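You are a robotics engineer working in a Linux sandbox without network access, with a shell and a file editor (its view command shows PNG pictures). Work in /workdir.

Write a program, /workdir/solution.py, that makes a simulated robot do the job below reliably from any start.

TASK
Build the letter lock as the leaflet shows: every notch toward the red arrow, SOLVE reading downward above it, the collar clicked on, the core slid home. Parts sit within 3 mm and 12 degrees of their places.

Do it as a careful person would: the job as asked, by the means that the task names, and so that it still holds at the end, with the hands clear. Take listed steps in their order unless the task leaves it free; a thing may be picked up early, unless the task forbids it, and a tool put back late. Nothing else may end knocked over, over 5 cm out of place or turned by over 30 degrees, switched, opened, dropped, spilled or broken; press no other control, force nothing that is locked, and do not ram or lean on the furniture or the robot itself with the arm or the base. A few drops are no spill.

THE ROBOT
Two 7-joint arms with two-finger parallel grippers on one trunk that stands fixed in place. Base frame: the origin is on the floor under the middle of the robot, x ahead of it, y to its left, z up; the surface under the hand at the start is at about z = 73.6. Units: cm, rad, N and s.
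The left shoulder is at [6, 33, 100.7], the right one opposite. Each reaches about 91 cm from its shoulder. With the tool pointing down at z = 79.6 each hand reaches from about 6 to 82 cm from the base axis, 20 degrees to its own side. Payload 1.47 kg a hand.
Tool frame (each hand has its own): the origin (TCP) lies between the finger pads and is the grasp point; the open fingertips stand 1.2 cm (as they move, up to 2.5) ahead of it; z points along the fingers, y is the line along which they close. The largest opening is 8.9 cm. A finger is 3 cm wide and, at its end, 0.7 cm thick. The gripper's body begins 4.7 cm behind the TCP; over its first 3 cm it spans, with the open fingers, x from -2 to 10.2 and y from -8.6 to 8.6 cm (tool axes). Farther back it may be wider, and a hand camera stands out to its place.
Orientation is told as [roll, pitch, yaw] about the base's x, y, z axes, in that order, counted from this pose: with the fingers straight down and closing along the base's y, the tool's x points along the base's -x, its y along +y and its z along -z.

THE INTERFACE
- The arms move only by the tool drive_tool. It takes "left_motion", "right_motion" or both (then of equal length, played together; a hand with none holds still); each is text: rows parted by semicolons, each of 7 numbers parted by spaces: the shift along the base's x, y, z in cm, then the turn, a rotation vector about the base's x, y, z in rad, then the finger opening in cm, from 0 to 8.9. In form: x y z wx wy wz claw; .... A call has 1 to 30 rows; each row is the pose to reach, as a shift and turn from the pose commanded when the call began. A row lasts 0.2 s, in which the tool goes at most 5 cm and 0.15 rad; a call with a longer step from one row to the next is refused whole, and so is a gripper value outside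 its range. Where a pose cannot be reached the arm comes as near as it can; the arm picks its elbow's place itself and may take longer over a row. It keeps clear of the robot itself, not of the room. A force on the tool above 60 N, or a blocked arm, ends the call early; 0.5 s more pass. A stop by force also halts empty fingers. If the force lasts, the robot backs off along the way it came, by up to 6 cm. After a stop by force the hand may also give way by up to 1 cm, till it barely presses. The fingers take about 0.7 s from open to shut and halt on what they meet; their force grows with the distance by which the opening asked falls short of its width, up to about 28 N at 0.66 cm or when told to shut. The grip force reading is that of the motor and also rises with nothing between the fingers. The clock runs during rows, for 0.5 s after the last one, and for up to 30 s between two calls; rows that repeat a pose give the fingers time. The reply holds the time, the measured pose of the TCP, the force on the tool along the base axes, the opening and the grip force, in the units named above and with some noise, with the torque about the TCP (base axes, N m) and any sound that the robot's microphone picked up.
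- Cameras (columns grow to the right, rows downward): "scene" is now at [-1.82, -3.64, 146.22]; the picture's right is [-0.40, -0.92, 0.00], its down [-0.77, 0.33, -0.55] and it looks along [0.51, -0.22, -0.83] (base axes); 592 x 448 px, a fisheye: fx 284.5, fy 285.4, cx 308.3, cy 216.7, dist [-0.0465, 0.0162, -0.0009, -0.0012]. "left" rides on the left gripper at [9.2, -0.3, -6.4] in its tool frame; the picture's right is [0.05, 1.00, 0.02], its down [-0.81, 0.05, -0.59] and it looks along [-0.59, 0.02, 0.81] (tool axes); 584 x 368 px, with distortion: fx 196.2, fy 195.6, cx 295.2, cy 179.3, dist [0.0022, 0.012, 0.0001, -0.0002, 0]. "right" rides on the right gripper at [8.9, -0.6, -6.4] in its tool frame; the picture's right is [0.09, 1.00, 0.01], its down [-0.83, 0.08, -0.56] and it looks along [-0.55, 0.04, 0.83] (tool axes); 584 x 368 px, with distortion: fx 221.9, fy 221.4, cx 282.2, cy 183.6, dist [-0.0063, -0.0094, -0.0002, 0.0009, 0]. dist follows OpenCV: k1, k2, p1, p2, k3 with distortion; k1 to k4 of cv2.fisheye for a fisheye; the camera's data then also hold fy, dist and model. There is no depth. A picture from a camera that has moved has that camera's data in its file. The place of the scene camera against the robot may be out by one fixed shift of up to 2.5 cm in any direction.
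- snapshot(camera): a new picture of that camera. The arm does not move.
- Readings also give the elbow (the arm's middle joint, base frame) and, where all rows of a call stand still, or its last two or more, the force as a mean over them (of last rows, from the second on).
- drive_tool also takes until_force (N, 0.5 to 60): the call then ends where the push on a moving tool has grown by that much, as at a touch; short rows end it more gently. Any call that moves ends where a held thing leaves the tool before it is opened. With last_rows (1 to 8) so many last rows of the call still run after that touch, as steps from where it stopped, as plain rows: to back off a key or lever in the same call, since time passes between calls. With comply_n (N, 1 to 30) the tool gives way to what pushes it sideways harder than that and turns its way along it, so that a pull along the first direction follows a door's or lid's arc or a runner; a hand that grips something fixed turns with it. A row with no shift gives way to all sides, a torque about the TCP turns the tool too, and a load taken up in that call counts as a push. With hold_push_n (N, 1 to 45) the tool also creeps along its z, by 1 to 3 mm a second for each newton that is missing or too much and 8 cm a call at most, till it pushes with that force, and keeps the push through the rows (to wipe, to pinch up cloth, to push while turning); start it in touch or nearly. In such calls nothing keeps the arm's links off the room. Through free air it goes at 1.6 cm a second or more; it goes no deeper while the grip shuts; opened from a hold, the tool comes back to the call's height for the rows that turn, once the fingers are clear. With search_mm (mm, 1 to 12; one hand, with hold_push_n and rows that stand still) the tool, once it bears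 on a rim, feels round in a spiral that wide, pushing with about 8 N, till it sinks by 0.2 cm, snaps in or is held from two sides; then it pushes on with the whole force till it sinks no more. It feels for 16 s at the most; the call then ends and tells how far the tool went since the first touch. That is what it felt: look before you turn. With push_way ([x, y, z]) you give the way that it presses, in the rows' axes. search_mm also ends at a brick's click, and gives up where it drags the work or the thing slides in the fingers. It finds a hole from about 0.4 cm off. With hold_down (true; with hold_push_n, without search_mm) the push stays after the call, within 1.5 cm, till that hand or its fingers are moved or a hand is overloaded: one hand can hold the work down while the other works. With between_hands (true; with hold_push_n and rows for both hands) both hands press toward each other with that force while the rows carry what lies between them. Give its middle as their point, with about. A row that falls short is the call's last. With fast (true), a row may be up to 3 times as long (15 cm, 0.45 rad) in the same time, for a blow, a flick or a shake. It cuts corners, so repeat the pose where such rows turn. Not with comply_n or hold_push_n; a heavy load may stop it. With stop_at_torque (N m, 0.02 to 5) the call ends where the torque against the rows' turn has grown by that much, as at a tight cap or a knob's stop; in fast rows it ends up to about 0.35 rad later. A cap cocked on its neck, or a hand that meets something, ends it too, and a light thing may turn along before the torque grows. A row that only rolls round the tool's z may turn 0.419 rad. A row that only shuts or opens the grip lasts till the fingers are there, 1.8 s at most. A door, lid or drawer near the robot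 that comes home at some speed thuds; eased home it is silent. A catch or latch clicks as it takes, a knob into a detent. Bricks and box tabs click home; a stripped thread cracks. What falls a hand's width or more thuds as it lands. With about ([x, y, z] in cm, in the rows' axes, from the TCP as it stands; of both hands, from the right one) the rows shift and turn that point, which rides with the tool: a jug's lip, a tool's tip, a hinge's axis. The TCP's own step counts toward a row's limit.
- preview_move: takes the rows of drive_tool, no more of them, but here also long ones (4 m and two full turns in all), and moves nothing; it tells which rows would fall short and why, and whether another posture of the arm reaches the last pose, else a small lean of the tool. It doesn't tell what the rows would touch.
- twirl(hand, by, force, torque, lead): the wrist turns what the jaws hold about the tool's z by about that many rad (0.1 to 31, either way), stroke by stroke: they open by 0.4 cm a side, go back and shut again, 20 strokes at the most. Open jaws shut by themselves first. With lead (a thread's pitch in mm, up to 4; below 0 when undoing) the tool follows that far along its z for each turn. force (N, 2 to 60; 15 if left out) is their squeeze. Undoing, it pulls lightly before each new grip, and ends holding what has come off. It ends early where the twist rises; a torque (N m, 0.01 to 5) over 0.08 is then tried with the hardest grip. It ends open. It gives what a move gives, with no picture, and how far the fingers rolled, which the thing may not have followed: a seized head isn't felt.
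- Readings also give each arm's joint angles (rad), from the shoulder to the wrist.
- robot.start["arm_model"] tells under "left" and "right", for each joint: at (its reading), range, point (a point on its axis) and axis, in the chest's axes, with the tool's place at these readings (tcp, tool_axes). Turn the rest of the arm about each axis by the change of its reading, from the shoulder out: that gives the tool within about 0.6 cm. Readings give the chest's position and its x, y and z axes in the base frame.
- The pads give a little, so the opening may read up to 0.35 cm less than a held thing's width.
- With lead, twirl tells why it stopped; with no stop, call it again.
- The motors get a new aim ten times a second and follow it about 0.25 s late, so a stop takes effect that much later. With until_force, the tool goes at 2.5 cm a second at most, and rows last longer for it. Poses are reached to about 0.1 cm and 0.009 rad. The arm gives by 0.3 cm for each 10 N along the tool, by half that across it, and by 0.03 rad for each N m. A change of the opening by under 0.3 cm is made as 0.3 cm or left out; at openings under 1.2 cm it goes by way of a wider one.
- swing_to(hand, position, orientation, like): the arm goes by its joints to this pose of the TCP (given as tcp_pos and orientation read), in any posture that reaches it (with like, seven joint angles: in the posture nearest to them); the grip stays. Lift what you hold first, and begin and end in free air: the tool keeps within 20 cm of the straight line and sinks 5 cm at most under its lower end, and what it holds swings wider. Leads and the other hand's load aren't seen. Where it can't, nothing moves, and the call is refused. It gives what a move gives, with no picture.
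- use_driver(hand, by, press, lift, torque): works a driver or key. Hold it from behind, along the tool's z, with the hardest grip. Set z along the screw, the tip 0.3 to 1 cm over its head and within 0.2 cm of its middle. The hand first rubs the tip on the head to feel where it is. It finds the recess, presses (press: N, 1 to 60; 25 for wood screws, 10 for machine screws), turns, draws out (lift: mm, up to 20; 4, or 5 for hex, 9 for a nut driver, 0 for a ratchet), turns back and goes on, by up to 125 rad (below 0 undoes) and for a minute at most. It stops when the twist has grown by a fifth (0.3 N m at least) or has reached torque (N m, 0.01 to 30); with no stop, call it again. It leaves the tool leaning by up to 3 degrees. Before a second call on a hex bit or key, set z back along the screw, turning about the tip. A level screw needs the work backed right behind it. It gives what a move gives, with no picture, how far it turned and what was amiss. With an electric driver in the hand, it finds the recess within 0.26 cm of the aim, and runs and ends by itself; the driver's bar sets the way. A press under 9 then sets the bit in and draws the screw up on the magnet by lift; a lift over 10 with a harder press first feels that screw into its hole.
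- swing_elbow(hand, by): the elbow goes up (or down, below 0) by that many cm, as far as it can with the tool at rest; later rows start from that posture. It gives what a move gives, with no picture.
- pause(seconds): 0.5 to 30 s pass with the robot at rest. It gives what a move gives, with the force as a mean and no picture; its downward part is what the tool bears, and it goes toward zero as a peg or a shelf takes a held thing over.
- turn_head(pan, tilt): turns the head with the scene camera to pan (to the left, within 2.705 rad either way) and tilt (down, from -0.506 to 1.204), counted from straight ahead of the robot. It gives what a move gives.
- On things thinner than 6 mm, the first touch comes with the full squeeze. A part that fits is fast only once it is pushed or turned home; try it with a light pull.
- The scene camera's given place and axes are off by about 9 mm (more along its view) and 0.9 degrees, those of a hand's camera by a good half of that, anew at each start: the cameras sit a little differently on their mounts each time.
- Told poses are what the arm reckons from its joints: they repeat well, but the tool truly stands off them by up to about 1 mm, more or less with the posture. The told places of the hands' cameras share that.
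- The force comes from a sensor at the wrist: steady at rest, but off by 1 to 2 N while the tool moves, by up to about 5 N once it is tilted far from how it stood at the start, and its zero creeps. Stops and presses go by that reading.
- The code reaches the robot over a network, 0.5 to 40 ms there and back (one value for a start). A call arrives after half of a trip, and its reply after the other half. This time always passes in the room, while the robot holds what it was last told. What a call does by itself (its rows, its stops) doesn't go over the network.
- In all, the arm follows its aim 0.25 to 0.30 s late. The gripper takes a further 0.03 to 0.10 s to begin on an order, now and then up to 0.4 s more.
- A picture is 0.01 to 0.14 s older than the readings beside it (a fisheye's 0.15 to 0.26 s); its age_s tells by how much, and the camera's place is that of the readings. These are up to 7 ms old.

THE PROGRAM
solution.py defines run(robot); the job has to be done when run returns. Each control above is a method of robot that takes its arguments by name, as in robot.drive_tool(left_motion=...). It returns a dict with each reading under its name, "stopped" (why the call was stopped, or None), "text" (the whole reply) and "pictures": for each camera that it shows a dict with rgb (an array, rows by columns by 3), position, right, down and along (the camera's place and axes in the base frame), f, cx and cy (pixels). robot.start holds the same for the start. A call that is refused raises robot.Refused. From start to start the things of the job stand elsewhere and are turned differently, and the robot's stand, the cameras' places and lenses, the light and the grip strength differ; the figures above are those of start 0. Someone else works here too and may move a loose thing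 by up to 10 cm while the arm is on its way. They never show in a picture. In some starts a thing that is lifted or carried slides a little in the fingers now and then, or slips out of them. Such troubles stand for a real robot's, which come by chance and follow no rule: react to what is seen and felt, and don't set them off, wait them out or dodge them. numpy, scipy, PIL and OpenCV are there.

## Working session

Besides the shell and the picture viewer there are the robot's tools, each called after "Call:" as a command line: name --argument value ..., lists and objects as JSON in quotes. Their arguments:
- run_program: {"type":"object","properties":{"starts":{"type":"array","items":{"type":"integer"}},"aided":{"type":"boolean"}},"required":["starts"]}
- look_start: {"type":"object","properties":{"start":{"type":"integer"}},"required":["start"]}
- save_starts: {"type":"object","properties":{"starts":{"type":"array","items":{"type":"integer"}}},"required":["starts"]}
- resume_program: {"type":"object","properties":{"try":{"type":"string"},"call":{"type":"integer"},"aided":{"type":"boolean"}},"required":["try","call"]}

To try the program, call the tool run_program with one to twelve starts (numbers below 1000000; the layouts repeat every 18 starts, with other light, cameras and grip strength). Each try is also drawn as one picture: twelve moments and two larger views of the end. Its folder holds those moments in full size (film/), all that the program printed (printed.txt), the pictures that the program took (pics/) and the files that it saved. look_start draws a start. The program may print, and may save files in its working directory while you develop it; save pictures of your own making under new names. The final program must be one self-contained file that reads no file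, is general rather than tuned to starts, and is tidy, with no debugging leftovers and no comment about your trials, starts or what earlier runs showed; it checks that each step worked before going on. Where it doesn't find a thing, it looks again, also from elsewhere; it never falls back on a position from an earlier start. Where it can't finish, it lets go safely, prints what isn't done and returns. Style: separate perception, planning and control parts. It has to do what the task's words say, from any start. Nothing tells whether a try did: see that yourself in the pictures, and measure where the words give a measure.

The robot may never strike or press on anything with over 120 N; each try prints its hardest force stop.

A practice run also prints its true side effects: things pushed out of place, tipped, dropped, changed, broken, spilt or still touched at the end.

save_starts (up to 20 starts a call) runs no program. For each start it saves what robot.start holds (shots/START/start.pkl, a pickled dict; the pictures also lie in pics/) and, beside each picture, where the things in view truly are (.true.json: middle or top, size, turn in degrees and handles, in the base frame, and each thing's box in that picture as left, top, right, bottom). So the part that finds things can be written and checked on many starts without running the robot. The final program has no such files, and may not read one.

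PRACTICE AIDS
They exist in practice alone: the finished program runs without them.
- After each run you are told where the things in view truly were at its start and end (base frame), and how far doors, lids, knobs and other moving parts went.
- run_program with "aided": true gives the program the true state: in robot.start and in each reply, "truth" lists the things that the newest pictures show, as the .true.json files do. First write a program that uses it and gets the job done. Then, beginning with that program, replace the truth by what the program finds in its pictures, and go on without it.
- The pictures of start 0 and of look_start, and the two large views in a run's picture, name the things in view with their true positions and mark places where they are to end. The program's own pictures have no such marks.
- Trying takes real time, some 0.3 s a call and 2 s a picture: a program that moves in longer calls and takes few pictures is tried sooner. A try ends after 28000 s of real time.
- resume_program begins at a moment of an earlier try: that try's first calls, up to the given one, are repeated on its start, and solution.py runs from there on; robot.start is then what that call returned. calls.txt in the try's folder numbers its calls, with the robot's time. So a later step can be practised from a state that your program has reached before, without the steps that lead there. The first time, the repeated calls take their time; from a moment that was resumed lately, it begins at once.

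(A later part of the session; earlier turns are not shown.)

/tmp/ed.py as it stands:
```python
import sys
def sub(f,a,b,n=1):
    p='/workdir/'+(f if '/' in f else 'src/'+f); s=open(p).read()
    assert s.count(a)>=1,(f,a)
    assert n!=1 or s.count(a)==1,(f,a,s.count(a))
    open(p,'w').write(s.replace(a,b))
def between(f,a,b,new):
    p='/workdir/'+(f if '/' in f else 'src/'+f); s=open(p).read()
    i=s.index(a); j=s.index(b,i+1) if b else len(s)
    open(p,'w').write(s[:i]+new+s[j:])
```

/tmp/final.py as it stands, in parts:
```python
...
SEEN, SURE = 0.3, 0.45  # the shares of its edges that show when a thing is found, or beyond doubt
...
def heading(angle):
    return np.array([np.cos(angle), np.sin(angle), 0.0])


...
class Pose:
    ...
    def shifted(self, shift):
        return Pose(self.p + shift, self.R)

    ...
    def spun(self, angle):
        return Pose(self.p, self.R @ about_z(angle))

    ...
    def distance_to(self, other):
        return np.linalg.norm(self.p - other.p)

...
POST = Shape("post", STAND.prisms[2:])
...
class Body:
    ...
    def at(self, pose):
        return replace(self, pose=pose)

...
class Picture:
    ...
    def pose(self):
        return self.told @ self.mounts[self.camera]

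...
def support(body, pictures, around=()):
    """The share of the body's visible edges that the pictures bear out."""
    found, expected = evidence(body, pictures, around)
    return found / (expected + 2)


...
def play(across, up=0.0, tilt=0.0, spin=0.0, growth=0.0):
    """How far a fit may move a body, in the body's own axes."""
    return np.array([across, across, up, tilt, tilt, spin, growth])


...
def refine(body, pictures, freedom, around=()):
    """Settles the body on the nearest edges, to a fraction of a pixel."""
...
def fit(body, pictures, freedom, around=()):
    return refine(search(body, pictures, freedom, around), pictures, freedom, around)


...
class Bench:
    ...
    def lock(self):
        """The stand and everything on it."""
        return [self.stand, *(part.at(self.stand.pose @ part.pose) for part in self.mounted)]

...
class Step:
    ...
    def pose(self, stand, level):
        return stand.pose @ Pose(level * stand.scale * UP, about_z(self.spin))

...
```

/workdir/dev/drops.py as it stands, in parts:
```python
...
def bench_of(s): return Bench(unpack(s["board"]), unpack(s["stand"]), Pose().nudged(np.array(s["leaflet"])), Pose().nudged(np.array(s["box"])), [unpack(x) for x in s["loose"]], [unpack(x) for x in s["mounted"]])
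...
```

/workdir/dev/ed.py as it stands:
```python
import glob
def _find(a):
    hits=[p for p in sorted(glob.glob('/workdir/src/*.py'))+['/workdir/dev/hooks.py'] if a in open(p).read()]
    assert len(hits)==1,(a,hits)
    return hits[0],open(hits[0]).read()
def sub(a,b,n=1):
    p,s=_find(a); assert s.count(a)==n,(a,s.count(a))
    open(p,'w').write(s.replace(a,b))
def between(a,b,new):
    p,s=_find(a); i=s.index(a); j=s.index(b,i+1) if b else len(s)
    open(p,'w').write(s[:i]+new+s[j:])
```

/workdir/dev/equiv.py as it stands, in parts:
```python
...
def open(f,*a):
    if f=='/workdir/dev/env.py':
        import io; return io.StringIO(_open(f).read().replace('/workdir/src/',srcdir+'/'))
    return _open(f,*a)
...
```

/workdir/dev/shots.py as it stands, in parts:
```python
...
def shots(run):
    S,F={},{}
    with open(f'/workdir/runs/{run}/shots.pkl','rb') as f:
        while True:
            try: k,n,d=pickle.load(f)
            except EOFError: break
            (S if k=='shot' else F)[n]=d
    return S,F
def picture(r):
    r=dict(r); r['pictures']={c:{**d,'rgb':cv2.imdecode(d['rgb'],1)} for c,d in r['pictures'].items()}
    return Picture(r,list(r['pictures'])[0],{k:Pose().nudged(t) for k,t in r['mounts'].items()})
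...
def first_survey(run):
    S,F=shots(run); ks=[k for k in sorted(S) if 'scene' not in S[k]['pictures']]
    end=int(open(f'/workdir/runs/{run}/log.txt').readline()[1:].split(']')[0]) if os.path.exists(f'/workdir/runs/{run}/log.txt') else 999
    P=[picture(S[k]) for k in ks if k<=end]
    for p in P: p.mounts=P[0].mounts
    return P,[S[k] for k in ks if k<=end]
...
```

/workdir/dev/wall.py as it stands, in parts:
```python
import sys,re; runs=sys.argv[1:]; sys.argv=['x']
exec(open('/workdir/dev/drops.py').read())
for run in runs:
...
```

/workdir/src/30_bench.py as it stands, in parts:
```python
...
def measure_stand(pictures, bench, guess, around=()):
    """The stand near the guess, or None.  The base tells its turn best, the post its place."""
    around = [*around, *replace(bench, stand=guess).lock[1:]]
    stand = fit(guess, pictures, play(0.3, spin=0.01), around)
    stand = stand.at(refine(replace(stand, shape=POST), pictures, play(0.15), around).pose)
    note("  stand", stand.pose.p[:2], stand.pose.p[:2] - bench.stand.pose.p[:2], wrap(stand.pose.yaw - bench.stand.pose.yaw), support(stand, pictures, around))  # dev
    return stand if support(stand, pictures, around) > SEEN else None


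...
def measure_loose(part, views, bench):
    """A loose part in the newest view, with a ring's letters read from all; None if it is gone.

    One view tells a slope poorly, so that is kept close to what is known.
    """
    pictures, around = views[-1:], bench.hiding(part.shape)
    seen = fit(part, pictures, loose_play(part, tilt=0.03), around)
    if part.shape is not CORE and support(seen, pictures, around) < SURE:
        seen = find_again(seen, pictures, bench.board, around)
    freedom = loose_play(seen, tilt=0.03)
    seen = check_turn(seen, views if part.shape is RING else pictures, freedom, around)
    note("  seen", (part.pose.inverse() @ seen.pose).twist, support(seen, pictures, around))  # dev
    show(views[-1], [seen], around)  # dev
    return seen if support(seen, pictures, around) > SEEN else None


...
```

```bash
cd /workdir && cat dev/drops.py dev/hooks.py dev/build.py && ls runs/031_start254 | head -20
```

```text
exec(open('/workdir/dev/shots.py').read())
import ast
NM={'spacer ring':'spacer','brass tumbler':'tumbler','letter ring':'letter ring','lock collar':'collar','toothed core':'core'}
def bench_of(s): return Bench(unpack(s["board"]), unpack(s["stand"]), Pose().nudged(np.array(s["leaflet"])), Pose().nudged(np.array(s["box"])), [unpack(x) for x in s["loose"]], [unpack(x) for x in s["mounted"]])
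def surveys(run):
    S,F=shots(run); out=[]
    for l in open(f'/workdir/runs/{run}/states.txt'):
        n,c,s=ast.literal_eval(l); ks=[k for k in sorted(S) if c-42<k<=c]
        T={}
        for k in ks:
            for t in S[k].get('truth') or []:
                if t['name'] in NM and not any(np.linalg.norm(np.subtract(o['centre'],t['centre']))<0.3 and o['name']==NM[t['name']] for o in T.values()): T[len(T)]={**t,'name':NM[t['name']]}
        out.append((c,[picture(S[k]) for k in ks],bench_of(s),list(T.values())))
    return out
def compare(loose,T):
    miss=[];used=[]
    for t in T:
        m=[b for b in loose if b.shape.name==t['name'] and np.linalg.norm(b.pose.outward(b.height/2*UP)-t['centre'])<(0.4 if t['name']!='core' else 0.8) and min(abs(np.degrees(b.pose.tilt)-t['tilt']),abs(180-np.degrees(b.pose.tilt)-t['tilt']))<7]
        if m: used.append(m[0])
        else: miss.append(t)
    names={t['name'] for t in T}
    return miss,[b for b in loose if b not in used and b.shape.name in names]
RUNS=[f'018_start{s}' for s in (0,4,6,7,11,13)]


# ---- development hooks
import pickle, time, base64, zlib
np.set_printoptions(precision=3, suppress=True, linewidth=200)
DBG = []
DEV = {"calls": 0, "shown": 0, "t0": time.time()}
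def note(*a):
    with open("log.txt", "a") as f: print(f"[{DEV['calls']}]", *(f"{x:.3f}" if isinstance(x, (float, np.floating)) else x for x in a), file=f)
def record(rig, control, arguments, reply):
    DEV["calls"] += 1
    with open("replies.txt", "a") as f:
        f.write(f"[{DEV['calls']}] {control} { {k: v for k, v in arguments.items() if 'motion' not in k} } t={time.time()-DEV['t0']:.0f} :: " + " | ".join(reply["text"].splitlines()) + "\n")
    for key in reply:
        if "sound" in key or "hear" in key: note("SOUND", reply[key])
    for t in reply.get("truth") or []:
        key = (t["name"], tuple(np.round(t["centre"], 1)))
        old = DEV.setdefault("truth", [])
        if not any(k[0] == key[0] and np.linalg.norm(np.subtract(k[1], key[1])) < 0.35 for k in old):
            old.append(key)
            if DEV["calls"] > 48 and min(np.linalg.norm(a.pose.p[:2] - key[1][:2]) for a in rig.arms.values() if a.load or 1) > (4 if any(a.load for a in rig.arms.values()) else 0): note("TRUTH", key[0], np.array(key[1]), t.get("yaw"), t.get("tilt"))
    if control == "snapshot":
        r = {k: v for k, v in rig.reading.items() if k not in ("text", "arm_model")}
        r["pictures"] = {c: {**d, "rgb": cv2.imencode(".jpg", np.asarray(d["rgb"]), [1, 97, cv2.IMWRITE_JPEG_SAMPLING_FACTOR, cv2.IMWRITE_JPEG_SAMPLING_FACTOR_444])[1]} for c, d in r["pictures"].items()}
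        r["mounts"] = {k: m.twist for k, m in rig.mounts.items()}
        DEV["last"] = DEV["calls"]
        with open("shots.pkl", "ab") as f: pickle.dump(("shot", DEV["calls"], r), f)
def pack(b): return (b.shape.name, b.pose.twist.tolist(), float(b.scale))
def unpack(t): return Body({s.name: s for s in (STAND, BOARD, SPACER, TUMBLER, RING, COLLAR, CORE)}[t[0]], Pose().nudged(np.array(t[1])), t[2])
def show(picture, bodies, around=()):
    with open("shots.pkl", "ab") as f: pickle.dump(("fit", DEV["last"], ([pack(b) for b in bodies], [pack(b) for b in around])), f)
def checkpoint(job):
    b = job.bench
    state = dict(board=pack(b.board), stand=pack(b.stand), leaflet=b.leaflet.twist.tolist(), box=b.box.twist.tolist(), loose=[pack(x) for x in b.loose], mounted=[pack(x) for x in b.mounted],
                 mounts={k: m.twist.tolist() for k, m in job.rig.mounts.items()}, arms={h: (a.aim.twist.tolist(), float(a.opening)) for h, a in job.arms.items()})
    with open("states.txt", "a") as f: f.write(repr((len(b.mounted), DEV["calls"], state)) + "\n")
    if len(b.mounted) >= STOP_AT: raise SystemExit
def restore(job):
    if not STATE: return False
    s = STATE
    job.bench = Bench(unpack(s["board"]), unpack(s["stand"]), Pose().nudged(np.array(s["leaflet"])), Pose().nudged(np.array(s["box"])), [unpack(x) for x in s["loose"]], [unpack(x) for x in s["mounted"]])
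    job.planner = Planner(job.arms, job.bench)
    for k, t in s["mounts"].items(): job.rig.mounts[k] = Pose().nudged(np.array(t))
    for h, (t, o) in s["arms"].items(): job.arms[h].aim, job.arms[h].opening = Pose().nudged(np.array(t)), o
    DEV["calls"] = CALL0
    return True
Arm.force = property(lambda self: np.array(self.rig.reading[f'{self.hand}_wrist_force']))
_run = run
def run(robot):
    try: _run(robot)
    except SystemExit: pass
    print("real time %.0f s, cpu %.0f s" % (time.time() - DEV["t0"], time.process_time()))
"""build.py final | dev [stop_at] | resume RUN STEP [stop_at]"""
import sys,glob,re,ast
src=''.join(open(f).read() for f in sorted(glob.glob('/workdir/src/*.py')))
mode=sys.argv[1]
if mode=='final':
    out=''.join(l for l in src.splitlines(True) if not l.rstrip().endswith('# dev'))
else:
    state,call=None,0; rest=sys.argv[2:]
    if mode=='resume':
        for l in open(f'/workdir/runs/{rest[0]}/states.txt'):
            n,c,s=ast.literal_eval(l)
            if n==int(rest[1]): state,call=s,c; break
        print('resume',rest[0],'call',call); rest=rest[2:]
    out=src+open('/workdir/dev/hooks.py').read()+f'STOP_AT={int(rest[0]) if rest else 99}\nCALL0={call}\nSTATE={state!r}\n'
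import os
if os.environ.get('EXP'): out+=open(os.environ['EXP']).read()
compile(out,'solution.py','exec'); open('/workdir/solution.py','w').write(out)
calls.txt
film
film.png
log.txt
pics
printed.txt
replies.txt
shots.pkl
solution.py
states.txt
```

```bash
cd /workdir && cat > dev/stand_moved.py <<'E'
exec(open('/workdir/dev/drops.py').read())
note=lambda *a:None
rng=np.random.default_rng(0)
res=[]
for run in sys.argv[1:]:
    S,F=shots(run)
    states=[ast.literal_eval(l) for l in open(f'/workdir/runs/{run}/states.txt')]
    calls=[int(l.split(']')[0][1:]) for l in open(f'/workdir/runs/{run}/log.txt') if '   stand' in l]
    for c in rng.choice(calls,14,replace=False):
        if c not in S: continue
        st=[s for n,k,s in states if k<c]
        if not st: continue
        b=bench_of(st[-1]); pic=picture(S[c])
        for d in (0.5,1,2,4,8):
            w=rng.uniform(0,6.28)
            guess=b.stand.at(b.stand.pose.shifted(d*heading(w)).spun(rng.normal()*0.03*d))
            around=replace(b,stand=guess).lock[1:]
            stand=fit(guess,[pic],play(0.3,spin=0.01),around)
            stand=stand.at(refine(replace(stand,shape=POST),[pic],play(0.15),around).pose)
            res.append((d,stand.pose.distance_to(b.stand.pose),support(stand,[pic],around)))
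res=np.array(res)
for d in (0.5,1,2,4,8):
    r=res[res[:,0]==d]; lost=r[r[:,1]>0.3]
    print(d,len(r),'lost',len(lost),np.sort(lost[:,2])[::-1][:10].round(2))
E
head -20 dev/shots.py; (python3 dev/stand_moved.py 031_start254 031_start207 & python3 dev/stand_moved.py 031_start217 030_start245; wait)
```

```text
exec(open('/workdir/dev/env.py').read())
SHP={s.name:s for s in (STAND,BOARD,SPACER,TUMBLER,RING,COLLAR,CORE)}
def unpack(t): return Body(SHP[t[0]],Pose().nudged(np.array(t[1])),t[2])
def shots(run):
    S,F={},{}
    with open(f'/workdir/runs/{run}/shots.pkl','rb') as f:
        while True:
            try: k,n,d=pickle.load(f)
            except EOFError: break
            (S if k=='shot' else F)[n]=d
    return S,F
def picture(r):
    r=dict(r); r['pictures']={c:{**d,'rgb':cv2.imdecode(d['rgb'],1)} for c,d in r['pictures'].items()}
    return Picture(r,list(r['pictures'])[0],{k:Pose().nudged(t) for k,t in r['mounts'].items()})
if __name__=='__main__' and sys.argv[0].endswith('shots.py'):
    S,F=shots(sys.argv[1]); ims=[]; size=int(os.environ.get('SZ',450))
    for a in sys.argv[2:]:
        n=int(a.rstrip('fwn')); n=max(k for k in S if k<=n); p=picture(S[n]); B,A=([unpack(t) for t in x] for x in F.get(n,([],[])))
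        if 'f' in a or not B: im=draw(p,[] if 'n' in a else B,size/368,around=A)
        else: im=draw(p,[] if 'n' in a else B,crop=replace(B[0],scale=B[0].scale*(2 if 'w' in a else 1.1)),around=A,size=size)
0.5 28 lost 0 []
1 28 lost 8 [0.29 0.26 0.16 0.15 0.15 0.14 0.13 0.13]
2 28 lost 28 [0.2  0.19 0.15 0.15 0.14 0.14 0.12 0.12 0.11 0.11]
4 28 lost 28 [0.17 0.1  0.09 0.07 0.06 0.05 0.05 0.05 0.04 0.04]
8 28 lost 28 [0.05 0.05 0.04 0.04 0.04 0.04 0.03 0.03 0.02 0.02]
0.5 28 lost 0 []
1 28 lost 10 [0.24 0.18 0.17 0.16 0.16 0.16 0.14 0.14 0.13 0.11]
2 28 lost 28 [0.21 0.18 0.17 0.16 0.15 0.15 0.14 0.13 0.12 0.12]
4 28 lost 28 [0.18 0.17 0.12 0.11 0.11 0.09 0.09 0.08 0.07 0.06]
8 28 lost 28 [0.14 0.08 0.05 0.05 0.05 0.04 0.03 0.03 0.03 0.02]
```

```bash
cd /workdir && python3 - <<'E'
exec(open('dev/ed.py').read())
sub("return stand if support(stand, pictures, around) > SEEN else None","return stand if support(stand, pictures, around) > 0.85 * SEEN else None")
sub("return seen if support(seen, pictures, around) > SEEN else None","return seen if support(seen, pictures, around) > 0.85 * SEEN else None")
E
head -6 runs/031_start207/replies.txt | cut -c1-900; cat src/45_room.py; sed -n 1,400p src/50_planner.py | grep -n "def rest_leg" -A40
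```

```text
[1] swing_to {'hand': 'left', 'position': [31.0, 35.0, 106.0], 'orientation': [0.0, 0.0, -1.2], 'like': [-0.0800306383924312, -0.7924903780097204, 4.9071706941527255e-05, 2.42426226633872, -2.1421703666167384e-05, 1.5098623109443934, 1.8613599680116912]} t=4 :: time_s: 5.6 | left_tcp_pos: [30.95, 34.99, 105.95] | left_orientation: [0.002, -0.002, -1.201] | left_wrist_force: [0.2, -0.2, 0.1] | left_wrist_torque: [0.03, 0.03, -0.01] | left_finger_gap: 8.88 | left_gripper_force: 0.0 | left_joint angles: [-0.087, -0.796, 0.005, 2.426, 0.003, 1.51, 1.857] | left_elbow: [-11.2, 31.49, 125.0] | right_tcp_pos: [48.32, -28.48, 101.59] | right_orientation: [0.0, 0.002, -0.004] | right_wrist_force: [0.1, 0.0, 0.1] | right_wrist_torque: [0.0, 0.02, 0.0] | right_finger_gap: 8.88 | right_gripper_force: 0.0 | right_joint angles: [1.573, -0.642, -1.166, 2.051, -0.59, 1.41, -2.539] | right_elbow: [10.9, 
[2] swing_to {'hand': 'right', 'position': [31.0, -35.0, 106.0], 'orientation': [0.0, 0.0, 1.2], 'like': [-0.0799200357722933, -0.7929916993692179, -0.00021000837846944987, 2.424139041145748, -0.00014844732059121117, 1.5100689187483414, 1.861795390065348]} t=6 :: time_s: 8.3 | left_tcp_pos: [30.97, 34.99, 105.95] | left_orientation: [0.0, -0.002, -1.203] | left_wrist_force: [0.2, -0.4, 0.2] | left_wrist_torque: [0.05, 0.04, 0.0] | left_finger_gap: 8.88 | left_gripper_force: 0.0 | left_joint angles: [-0.087, -0.796, 0.005, 2.426, 0.003, 1.51, 1.855] | left_elbow: [-11.2, 31.49, 125.0] | right_tcp_pos: [42.41, -32.54, 106.02] | right_orientation: [0.035, 0.087, -1.539] | right_wrist_force: [0.0, 0.0, 0.0] | right_wrist_torque: [0.0, -0.01, 0.0] | right_finger_gap: 8.88 | right_gripper_force: 0.0 | right_joint angles: [1.061, -0.689, -0.805, 2.169, -0.41, 1.435, -1.187] | right_elbow: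 [1.6,
[3] swing_to {'hand': 'left', 'position': [31.0, 35.0, 106.0], 'orientation': [0.0, 0.0, -1.2], 'like': [-0.0800306383924312, -0.7924903780097204, 4.9071706941527255e-05, 2.42426226633872, -2.1421703666167384e-05, 1.5098623109443934, 1.8613599680116912]} t=6 :: time_s: 9.1 | left_tcp_pos: [30.96, 35.01, 105.95] | left_orientation: [0.0, -0.001, -1.201] | left_wrist_force: [0.3, -0.2, 0.1] | left_wrist_torque: [0.03, 0.04, -0.01] | left_finger_gap: 8.88 | left_gripper_force: 0.0 | left_joint angles: [-0.087, -0.796, 0.005, 2.426, 0.003, 1.51, 1.855] | left_elbow: [-11.2, 31.49, 125.0] | right_tcp_pos: [42.4, -32.54, 106.03] | right_orientation: [0.035, 0.087, -1.534] | right_wrist_force: [0.1, -0.2, -0.1] | right_wrist_torque: [0.03, 0.02, 0.0] | right_finger_gap: 8.88 | right_gripper_force: 0.2 | right_joint angles: [1.063, -0.689, -0.806, 2.168, -0.41, 1.436, -1.19] | right_elbow: [1.62
[4] swing_to {'hand': 'right', 'position': [31.0, -35.0, 106.0], 'orientation': [0.0, 0.0, 1.2], 'like': [-0.0799200357722933, -0.7929916993692179, -0.00021000837846944987, 2.424139041145748, -0.00014844732059121117, 1.5100689187483414, 1.861795390065348]} t=9 :: time_s: 13.2 | left_tcp_pos: [31.04, 35.0, 105.97] | left_orientation: [0.0, -0.001, -1.201] | left_wrist_force: [0.1, -0.3, 0.2] | left_wrist_torque: [0.04, 0.01, -0.01] | left_finger_gap: 8.88 | left_gripper_force: 0.0 | left_joint angles: [-0.087, -0.792, 0.005, 2.424, 0.003, 1.508, 1.855] | left_elbow: [-11.1, 31.5, 124.99] | right_tcp_pos: [30.99, -35.01, 105.94] | right_orientation: [0.006, 0.0, 1.199] | right_wrist_force: [0.1, 0.1, -0.1] | right_wrist_torque: [0.0, 0.01, 0.01] | right_finger_gap: 8.88 | right_gripper_force: 0.1 | right_joint angles: [-0.082, -0.789, 0.0, 2.423, 0.002, 1.513, 1.861] | right_elbow: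 [-11.01
[5] pause {'seconds': 0.5} t=10 :: time_s: 14.2 | left_tcp_pos: [31.04, 35.0, 105.97] | left_orientation: [0.0, -0.001, -1.201] | left_wrist_force: [-0.1, -0.2, 0.2] | left_mean force: [0.04, -0.19, 0.17] | left_wrist_torque: [0.03, 0.0, -0.01] | left_finger_gap: 8.88 | left_gripper_force: 0.0 | left_joint angles: [-0.087, -0.792, 0.005, 2.424, 0.003, 1.508, 1.855] | left_elbow: [-11.1, 31.5, 124.99] | right_tcp_pos: [31.0, -35.01, 105.96] | right_orientation: [0.006, -0.002, 1.202] | right_wrist_force: [0.2, 0.0, -0.1] | right_mean force: [0.15, 0.01, -0.01] | right_wrist_torque: [0.01, 0.03, 0.0] | right_finger_gap: 8.88 | right_gripper_force: 0.0 | right_joint angles: [-0.08, -0.789, -0.002, 2.423, 0.002, 1.513, 1.859] | right_elbow: [-11.01, -31.63, 125.11] | chest position: [0.0, -0.01, 100.71] | chest axes: [[1.0, 0.0, 0.0], [0.0, 1.0, 0.0], [0.0, 0.0, 1.0]] | head pan, tilt: [0.14
[6] snapshot {'camera': 'scene'} t=11 :: taken
@dataclass
class Block:
    """An obstacle: a box whose upright edges may be rounded off."""

    pose: Pose
    half: tuple
    rounding: float = 0.0

    def distance(self, points):
        beyond = np.abs(self.pose.inward(points)) - self.half
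        aside = (np.linalg.norm(np.maximum(beyond[:, :2], 0), axis=1)
                 + np.minimum(beyond[:, :2].max(1), 0) - self.rounding)
        above = beyond[:, 2]
        outside = np.hypot(np.maximum(aside, 0), np.maximum(above, 0))
        return outside + np.minimum(np.maximum(aside, above), 0)


def column(pose, radius, height):
    return Block(pose @ Pose(height / 2 * UP), (0, 0, height / 2), radius)


def clearance(balls, blocks):
    return min(((block.distance(balls[:, :3]) - balls[:, 3]).min() for block in blocks),
               default=np.inf)


def lowest(balls):
    return (balls[:, 2] - balls[:, 3]).min()


def hand_balls(tool, gap, load=None):
    """The hand with its camera, wrist and load (placed in the tool's frame), as x, y, z, radius."""
    tip, half = finger_reach(gap), gap / 2
    balls = [(9.7, 0, -7.6, 2.2), (6, 0, -10.6, 1.3), (0, 0, -6.9, 2.2), (-4.3, 0, -11, 1.8),
             (0, 0, -13.5, 4.2), (0, 0, -19, 4.8), (0, 0, -24.7, 5.0)]
    for side in (1, -1):
        balls += [(x, side * (half + 0.35), tip - back, 0.36)
                  for x in (-1.25, -0.6, 0, 0.6, 1.25) for back in (0.3, 1.2, 2.4)]
        balls += [(0, side * (half + 1.0), tip - 4.8, 1.5), (0, side * (half + 2.3), -5.0, 1.6),
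                  (0, side * (half + 2.7), -7.5, 1.6), (0, side * 3, -6.9, 2.2),
                  (0, side * 2, -10, 3.2), (side * 1.7, 0, -5.0, 0.35),
                  (-4.7, side * 0.6, -9.1, 1.3)]
    if load:
        radius = load.shape.radius
        balls += [(*load.outward((radius - 0.5) * heading(i * SIXTH) + z * UP), 0.5)
                  for i in range(6) for z in np.arange(0.5, load.shape.height, 2.0)]
    balls = np.array(balls)
    return np.c_[tool.outward(balls[:, :3]), balls[:, 3]]


def stroke(start, goal, step=3.0):
    """Tool poses along the straight way to the goal, close enough together for one row each."""
    first = tool_angles(start.R)
    change = wrap(tool_angles(goal.R) - first)
    count = int(max(start.distance_to(goal) / step, np.abs(change).sum() / 0.14)) + 1
    return [Pose(start.p + share * (goal.p - start.p), tool_axes(*(first + share * change)))
            for share in np.arange(1, count + 1) / count]


316:def rest_leg(arm, board=None):
317-    """Where a hand waits, with its posture: high over its own end of the board."""
318-    side = SIDE[arm.hand]
319-    aside = max(35, 40 + side * board.pose.p[1] if board else 0)
320-    tool = Pose([31, side * aside, 106], tool_axes(-side * 1.2))
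321-    tool = tool.raised(0.5 * arm.load.height if arm.load else 0)
322-    return tool, arm.chain.posture(tool)
323-
324-
325-def survey_legs(arm, board, twist):
326-    """Poses, with their postures, from which a hand sees its half of the board."""
327-    legs, side = [], SIDE[arm.hand]
328-    height = board.pose.p[2] + 21.6 + (arm.load.height if arm.load else 0)
329-    for along, way, lean in ((42, -1, -0.35), (24, -1, -0.35), (20, -1, 0.35),
330-                             (8, -1, -0.2), (2, 1, -0.35), (28, 1, -0.3)):
331-        axes = tool_axes(board.pose.yaw + side * way * (np.pi / 2 + twist), lean)
332-        for back in range(0, 17, 4):
333-            camera = board.pose.outward([-back, side * (along + 15 * twist), 0])
334-            tool = Pose([*(camera - axes @ CAMERA_PLACE)[:2], height], axes)
335-            joints = arm.chain.posture(tool)
336-            if joints is not None and joints[3] > 0.7:
337-                legs.append((tool, joints))
338-                break
339-    return [*legs, rest_leg(arm, board)]
340-
341-
```

```bash
cd /workdir && sed -n 2p runs/031_start207/replies.txt | cut -c850-1500; cat dev/wall.py; grep -l "blocked" runs/*/replies.txt; grep -h "blocked" runs/*/replies.txt | cut -c1-60
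```

```text
, 2.169, -0.41, 1.435, -1.187] | right_elbow: [1.6, -48.6, 125.59] | the right forearm leant on something, up to 28 N | chest position: [0.0, 0.0, 100.71] | chest axes: [[1.0, 0.0, -0.0001], [0.0, 1.0, -0.0001], [0.0001, 0.0001, 1.0]] | head pan, tilt: [0.141, 0.946] | stops so far: 1 | stopped (right hand): the arm was blocked; the commanded pose is now the measured one
import sys,re; runs=sys.argv[1:]; sys.argv=['x']
exec(open('/workdir/dev/drops.py').read())
for run in runs:
    if not os.path.exists(f'runs/{run}/states.txt'): continue
    s=int(run.split('start')[1]); st=load(f'shots/{s if os.path.exists(f"shots/{s}") else s%18}/start.pkl'); b=bench_of(ast.literal_eval(open(f'runs/{run}/states.txt').readline())[2])
    K=Kinematics(st,'right'); wall=thing_blocks(b)[0]
    Q=[np.array(ast.literal_eval(re.search(r'right_joint angles: (\[.*?\])',l)[1])) for l in open(f'runs/{run}/replies.txt') if 'right_joint angles' in l]
    D=[]
    for a,c in zip(Q,Q[1:]):
        d=[]
        for q in np.linspace(a,c,int(np.abs(a-c).sum()/0.4)+2):
            T,P,_=K.forward(q); d.append([*wall.distance(P[[1,3,5]]),clearance(hand_balls(T,8),[wall])])
        D.append(np.min(d,axis=0))
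    D=np.array(D); print(run,s%18,'first swing',D[0].round(1),'later',D[4:].min(0).round(1))
runs/031_start207/replies.txt
[2] swing_to {'hand': 'right', 'position': [31.0, -35.0, 106
```

```bash
cd /workdir && grep -o -H "the [a-z ]* leant on[^|]*" runs/*/replies.txt | head -30; cat runs/*/replies.txt | tr '|' '\n' | sed 's/[-0-9.]\+/N/g' | grep -v "^\[N\]" | sort | uniq -c | sort -rn | sed -n 1,70p | cut -c1-200
```

```text
runs/031_start207/replies.txt:the right forearm leant on something, up to 28 N 
runs/031_start207/replies.txt:the right forearm leant on something, up to 5 N 
runs/031_start207/replies.txt:the right forearm leant on something, up to 11 N 
  31988  right_wrist_torque: [N, N, N] 
  31988  right_wrist_force: [N, N, N] 
  31988  right_tcp_pos: [N, N, N] 
  31988  right_orientation: [N, N, N] 
  31988  right_joint angles: [N, N, N, N, N, N, N] 
  31988  right_gripper_force: N 
  31988  right_finger_gap: N 
  31988  right_elbow: [N, N, N] 
  31988  left_wrist_torque: [N, N, N] 
  31988  left_wrist_force: [N, N, N] 
  31988  left_tcp_pos: [N, N, N] 
  31988  left_orientation: [N, N, N] 
  31988  left_joint angles: [N, N, N, N, N, N, N] 
  31988  left_gripper_force: N 
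  31988  left_finger_gap: N 
  31988  left_elbow: [N, N, N] 
  31988  chest position: [N, N, N] 
  31988  chest axes: [[N, N, N], [N, N, N], [N, N, N]] 
  30883  head pan, tilt: [N, N]
  13283  right_mean force: [N, N, N] 
  13283  left_mean force: [N, N, N] 
   9212  right joints allow a turn about the tool's z of: [N, N] 
   6218  left joints allow a turn about the tool's z of: [N, N] 
   1105  head pan, tilt: [N, N] 
    458  stops so far: N
    315  stopped in row N (right hand): the force on the tool changed by as much as was asked; the commanded pose now lies on the row's line, as far along as the tool got
    207  stopped in row N (left hand): the force on the tool changed by as much as was asked; the commanded pose now lies on the row's line, as far along as the tool got
     87  heard: thud
     33  heard: snap 
     15  stops so far: N 
     12  stopped in row N (right hand): the held thing left the tool; the commanded pose is now the measured one
      9  stopped in row N (left hand): the held thing left the tool; the commanded pose is now the measured one
      6  heard: snap
      5  heard: thud 
      4  stopped (right hand): the held thing left the tool; the commanded pose is now the measured one
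      3  the right forearm leant on something, up to N N 
      3  heard: thud, thud
      2  stopped (left hand): the held thing left the tool; the commanded pose is now the measured one
      2  left hand out of reach, approached as far as the arm can: row N (row N: the arm would meet the other arm; short by N cm and N rad) 
      1  stopped (right hand): the arm was blocked; the commanded pose is now the measured one
      1  right hand out of reach, approached as far as the arm can: row N (row N: the arm would meet the other arm; short by N cm and N rad) 
      1  left hand out of reach, approached as far as the arm can: row N (row N: the arm is stretched; short by N cm and N rad) 
      1  heard: thud, thud, thud
```

```bash
cd /workdir && cat src/40_kin.py; sed -n 1,140p src/50_planner.py
```

```text
class Kinematics:
    """One arm's chain of joints."""

    def __init__(self, start, hand):
        model = start["arm_model"][hand]
        chest = Pose(start["chest position"], np.array(start["chest axes"], float).T)
        self.zero = np.array(model["at"])
        self.low, self.high = np.array(model["range"]).T
        self.points = chest.outward(model["point"])
        self.axes = unit(np.array(model["axis"]) @ chest.R.T)
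        self.tool = chest @ Pose(model["tcp"], np.array(model["tool_axes"]).T)

    def forward(self, joints):
        """The tool's pose, and a point on each joint's axis with that axis."""
        turns = turn(self.axes * (joints - self.zero)[:, None])
        R, p = np.eye(3), np.zeros(3)
        points, axes = np.empty((7, 3)), np.empty((7, 3))
        for i, point in enumerate(self.points):
            points[i], axes[i] = R @ point + p, R @ self.axes[i]
            R = R @ turns[i]
            p = points[i] - R @ point
        return Pose(p, R) @ self.tool, points, axes

    def solve(self, goal, joints, free=(1, 1, 1, 1, 1, 1, 1)):
        """The joint angles near the given ones that bring the tool to the goal, or None."""
        joints = np.array(joints, float)
        for _ in range(25):
            tool, points, axes = self.forward(joints)
            miss = np.r_[(goal.p - tool.p) / 30, cv2.Rodrigues(goal.R @ tool.R.T)[0].ravel()]
            if np.abs(miss).max() < 2e-3:
                return joints
            rates = np.vstack([np.cross(axes, tool.p - points).T / 30, axes.T]) * free
            step = rates.T @ np.linalg.solve(rates @ rates.T + 1e-3 * np.eye(6), miss)
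            joints += step * min(1.0, 0.5 / np.abs(step).max())
        return None

    def within_limits(self, joints, spare):
        return (joints is not None
                and np.all((joints > self.low + spare) & (joints < self.high - spare)))

    def wrist_turn(self, tool):
        """How far the tool is turned from the middle of its range (camera facing the shoulder)."""
        x, y, _ = self.points[0] - tool.outward(WRIST)
        return wrap(tool_angles(tool.R)[0] - np.arctan2(y, x))

    def posture(self, tool, spare=0.15):
        """The joint angles for this tool pose with the elbow straight up, or None."""
        x, y, _ = tool.outward(WRIST) - self.points[0]
        sense = np.sign(self.axes[0, 2])
        guess = [sense * np.arctan2(y, x), 0, 0, 1.9, 0, 1.1, -sense * self.wrist_turn(tool)]
        joints = self.solve(tool, guess, free=(1, 1, 0.3, 1, 1, 1, 1))
        return joints if self.within_limits(joints, spare) else None

    def track(self, path, joints, spare=0.03):
        """The joint angles along the path, or None if the arm cannot follow it."""
        postures = []
        for tool in path:
            joints = self.solve(tool, joints)
            if not self.within_limits(joints, spare):
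                return None
            postures.append(joints)
        return postures

    def forearm_balls(self, joints):
        points = self.forward(joints)[1]
        return np.c_[np.linspace(points[3], points[5], 8), np.full(8, 6.0)]


ABOVE_POST = POST_TOP + 3.5
HOVER, TIP_GAP = 4.5, 0.1
TOPPLING_LEAN = -1.38


def ground_blocks(bench):
    board, scale = bench.board, bench.scale
    return [Block(board.pose.raised(-BOARD_HEIGHT * scale - 10.15), (200, 200, 10)),
            Block(board.pose.raised(-5.15), (*BOARD_HALF * scale, 5))]


def thing_blocks(bench, without=None):
    """The wall and everything on the table but the post, each with some room to spare."""
    board, scale = bench.board, bench.scale
    blocks = [Block(board.pose @ Pose([0, -BOARD_HALF[1] * scale - 39, 0]), (200, 20, 200)),
              Block(bench.leaflet @ Pose(R=turn([0, 0.49, 0])) @ Pose([6, 0, 15]), (6.2, 21.7, 16)),
              Block(bench.box, (15.5, 10, 2)), Block(bench.box, (11, 8, 6)),
              Block(bench.stand.pose, scale * np.array([6.15, 6.65, BASE_TOP])),
              column(board.pose @ Pose(CUP_PLACE * scale), 2.0, 3.2)]
    for part in bench.loose:
        if part is not without:
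            spare = 0.8 if part.shape is CORE else 0.1
            blocks.append(column(part.pose, part.shape.radius * scale + spare, part.height + spare))
    return blocks


def post_blocks(bench):
    top = max([FLANGE_TOP, *(part.top[2] for part in bench.mounted)]) - 0.3
    return [column(bench.stand.pose, POST_RADIUS * bench.scale, POST_TOP * bench.scale),
            column(bench.stand.pose, RING.width / 2 * bench.scale, top)]


def resting_blocks(arm, board):
    """An arm that waits while the other one works, with the berth that the robot gives it."""
    tool, joints = rest_leg(arm, board)
    shoulder, elbow, wrist = arm.chain.forward(joints)[1][1::2]
    balls = [*((point, 14) for point in np.linspace(shoulder - 20 * UP, elbow, 4)),
             *((point, 8) for point in np.linspace(elbow, wrist, 4)),
             *((tool.outward(-z * UP), 10) for z in (6, 20)), (shoulder, 14)]
    return [Block(Pose(point), (0, 0, radius), radius) for point, radius in balls]


def grip_styles(shape):
    """Leans of the tool, each with how far the lowest fingertip corner is off the part's middle."""
    if shape.sides:
        return [(0.0, 1.5), (0.25, 1.3), (-0.25, 1.3), (-0.45, 0.9),
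                (0.54, 1.3), (-0.75, 0.2), (-0.95, -0.1)]
    leans = (0.25, 0.5, 0.8, 1.1, 1.3) if shape is CORE else (0.2, 0.54, 0.75, 0.95)
    rim = 1.0 if shape is CORE else 0.7
    return [(0.0, 1.5), *((side * lean, rim * np.tan(np.pi / 4 - lean))
                          for lean in leans for side in (1, -1))]


def grip(part, yaw, lean, offset):
    """The tool's pose in the part's frame."""
    axes, side = tool_axes(yaw, lean), 1 if lean >= 0 else -1
    tip_level = SHAFT * part.scale + 0.2 if part.shape is CORE else TIP_GAP
    corner = tip_level * UP - side * offset * heading(yaw)
    return Pose(corner - axes @ [side * 1.5, 0, finger_reach(part.width)], axes)


def release_level(part, held_by, level):
    """How far down toward this level the hand can take the part without meeting the post."""
    balls = hand_balls(held_by, WIDE_OPEN)
    level += max(-lowest(hand_balls(held_by, part.width)), 0)
    while part.shape is not CORE and level < POST_TOP:
        post = column(Pose(), POST_RADIUS * part.scale, (POST_TOP - level) * part.scale)
        if clearance(balls, [post]) >= 0.25:
            break
        level += 0.1
    return level


@dataclass
class Pick:
    """Which hand takes which part how, and how much wider than the part its fingers open."""

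    part: Body
    hand: str
    held_by: Pose
    spread: float = 1.3

    @property
    def tool(self):
        return self.part.pose @ self.held_by

    @property
    def hover(self):
        if self.part.shape is CORE:
            return self.tool @ Pose(-HOVER * UP)
        if self.part.pose.tilt < 0.7:
            return self.tool.shifted(HOVER * self.part.pose.R[:, 2])
        closing = self.tool.R[:, 1]
        return self.tool.shifted(HOVER * unit(UP - closing[2] * closing))

    @property
    def turns_over(self):
        """Whether the part needs turning over, and this grip can tip it past its edge."""
        return self.part.upside_down and tool_angles(self.held_by.R)[1] > 0.45

    @property
    def opening(self):
        return self.part.width + self.spread

    def set_down(self, place):
        """The same grip with the part at this place, or on its edge and about to topple onto it."""
        pose = place
        if self.turns_over:
            axes = tool_axes(0.0, TOPPLING_LEAN) @ self.held_by.R.T
            rim = self.part.at(Pose(R=axes)).outward(self.part.shape.points)
            pose = place @ Pose([-0.55 * self.part.width, 0, -rim[:, 2].min()], axes)
        overhang = place.p[2] - lowest(hand_balls(pose @ self.held_by, self.part.width))
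        return replace(self, part=self.part.at(pose.raised(max(overhang, 0))))


class Planner:
    """Finds grips and routes that are in reach and clear of everything."""

    MARGINS = ((1.0, 1.3), (0.3, 1.0), (0.0, 0.6))  # room to spare and spread, from ample to tight

    def __init__(self, arms, bench):
        self.arms, self.bench = arms, bench
        self.resting = {hand: resting_blocks(arm, bench.board) for hand, arm in arms.items()}
        self.trunk = [Block(Pose(arm.chain.points[1]).raised(-12), (0, 0, 19), 8)
                      for arm in arms.values()]
        self.tried = []  # picks that have not got the present step done

    def blocks(self, hand, without=None):
        return (ground_blocks(self.bench) + thing_blocks(self.bench, without)
                + self.resting[OTHER[hand]])

    def room(self, hand, postures, gap, blocks, load=None):
        """The least clearance of hand and forearm in each of these postures."""
        chain = self.arms[hand].chain
        return np.array([min(clearance(hand_balls(tool, gap, load), blocks + self.trunk),
                             clearance(chain.forearm_balls(joints), blocks))
                         for tool, joints in postures])

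    def can_work(self, hand, first, last, gap, blocks):
        """Whether the hand can come to the first pose from above and go straight on to the last."""
```

```bash
cd /workdir && grep "leant" runs/031_start207/replies.txt | sed 's/left_tcp.*right_tcp_pos/ ... right_tcp_pos/' | cut -c1-900; ls runs/031_start207/film; for s in 207 9 27 45 225 243 261; do ls shots/$s/start.pkl 2>/dev/null; done
```

```text
[2] swing_to {'hand': 'right', 'position': [31.0, -35.0, 106.0], 'orientation': [0.0, 0.0, 1.2], 'like': [-0.0799200357722933, -0.7929916993692179, -0.00021000837846944987, 2.424139041145748, -0.00014844732059121117, 1.5100689187483414, 1.861795390065348]} t=6 :: time_s: 8.3 |  ... right_tcp_pos: [42.41, -32.54, 106.02] | right_orientation: [0.035, 0.087, -1.539] | right_wrist_force: [0.0, 0.0, 0.0] | right_wrist_torque: [0.0, -0.01, 0.0] | right_finger_gap: 8.88 | right_gripper_force: 0.0 | right_joint angles: [1.061, -0.689, -0.805, 2.169, -0.41, 1.435, -1.187] | right_elbow: [1.6, -48.6, 125.59] | the right forearm leant on something, up to 28 N | chest position: [0.0, 0.0, 100.71] | chest axes: [[1.0, 0.0, -0.0001], [0.0, 1.0, -0.0001], [0.0001, 0.0001, 1.0]] | head pan, tilt: [0.141, 0.946] | stops so far: 1 | stopped (right hand): the arm was blocked; the commanded pose is now the 
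[3] swing_to {'hand': 'left', 'position': [31.0, 35.0, 106.0], 'orientation': [0.0, 0.0, -1.2], 'like': [-0.0800306383924312, -0.7924903780097204, 4.9071706941527255e-05, 2.42426226633872, -2.1421703666167384e-05, 1.5098623109443934, 1.8613599680116912]} t=6 :: time_s: 9.1 |  ... right_tcp_pos: [42.4, -32.54, 106.03] | right_orientation: [0.035, 0.087, -1.534] | right_wrist_force: [0.1, -0.2, -0.1] | right_wrist_torque: [0.03, 0.02, 0.0] | right_finger_gap: 8.88 | right_gripper_force: 0.2 | right_joint angles: [1.063, -0.689, -0.806, 2.168, -0.41, 1.436, -1.19] | right_elbow: [1.62, -48.71, 125.6] | the right forearm leant on something, up to 5 N | chest position: [-0.01, 0.01, 100.71] | chest axes: [[1.0, 0.0, 0.0001], [0.0, 1.0, -0.0002], [-0.0001, 0.0002, 1.0]] | head pan, tilt: [0.141, 0.946] | stops so far: 1
[4] swing_to {'hand': 'right', 'position': [31.0, -35.0, 106.0], 'orientation': [0.0, 0.0, 1.2], 'like': [-0.0799200357722933, -0.7929916993692179, -0.00021000837846944987, 2.424139041145748, -0.00014844732059121117, 1.5100689187483414, 1.861795390065348]} t=9 :: time_s: 13.2 |  ... right_tcp_pos: [30.99, -35.01, 105.94] | right_orientation: [0.006, 0.0, 1.199] | right_wrist_force: [0.1, 0.1, -0.1] | right_wrist_torque: [0.0, 0.01, 0.01] | right_finger_gap: 8.88 | right_gripper_force: 0.1 | right_joint angles: [-0.082, -0.789, 0.0, 2.423, 0.002, 1.513, 1.861] | right_elbow: [-11.01, -31.63, 125.11] | the right forearm leant on something, up to 11 N | chest position: [0.0, -0.01, 100.71] | chest axes: [[1.0, 0.0, 0.0], [0.0, 1.0, 0.0], [0.0, 0.0, 1.0]] | head pan, tilt: [0.141, 0.946] | stops so far: 1
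00_0s.png
01_20s.png
02_58s.png
03_117s.png
04_150s.png
05_212s.png
06_269s.png
07_373s.png
08_462s.png
09_574s.png
10_796s.png
11_875s.png
shots/207/start.pkl
shots/9/start.pkl
shots/225/start.pkl
shots/243/start.pkl
shots/261/start.pkl
```

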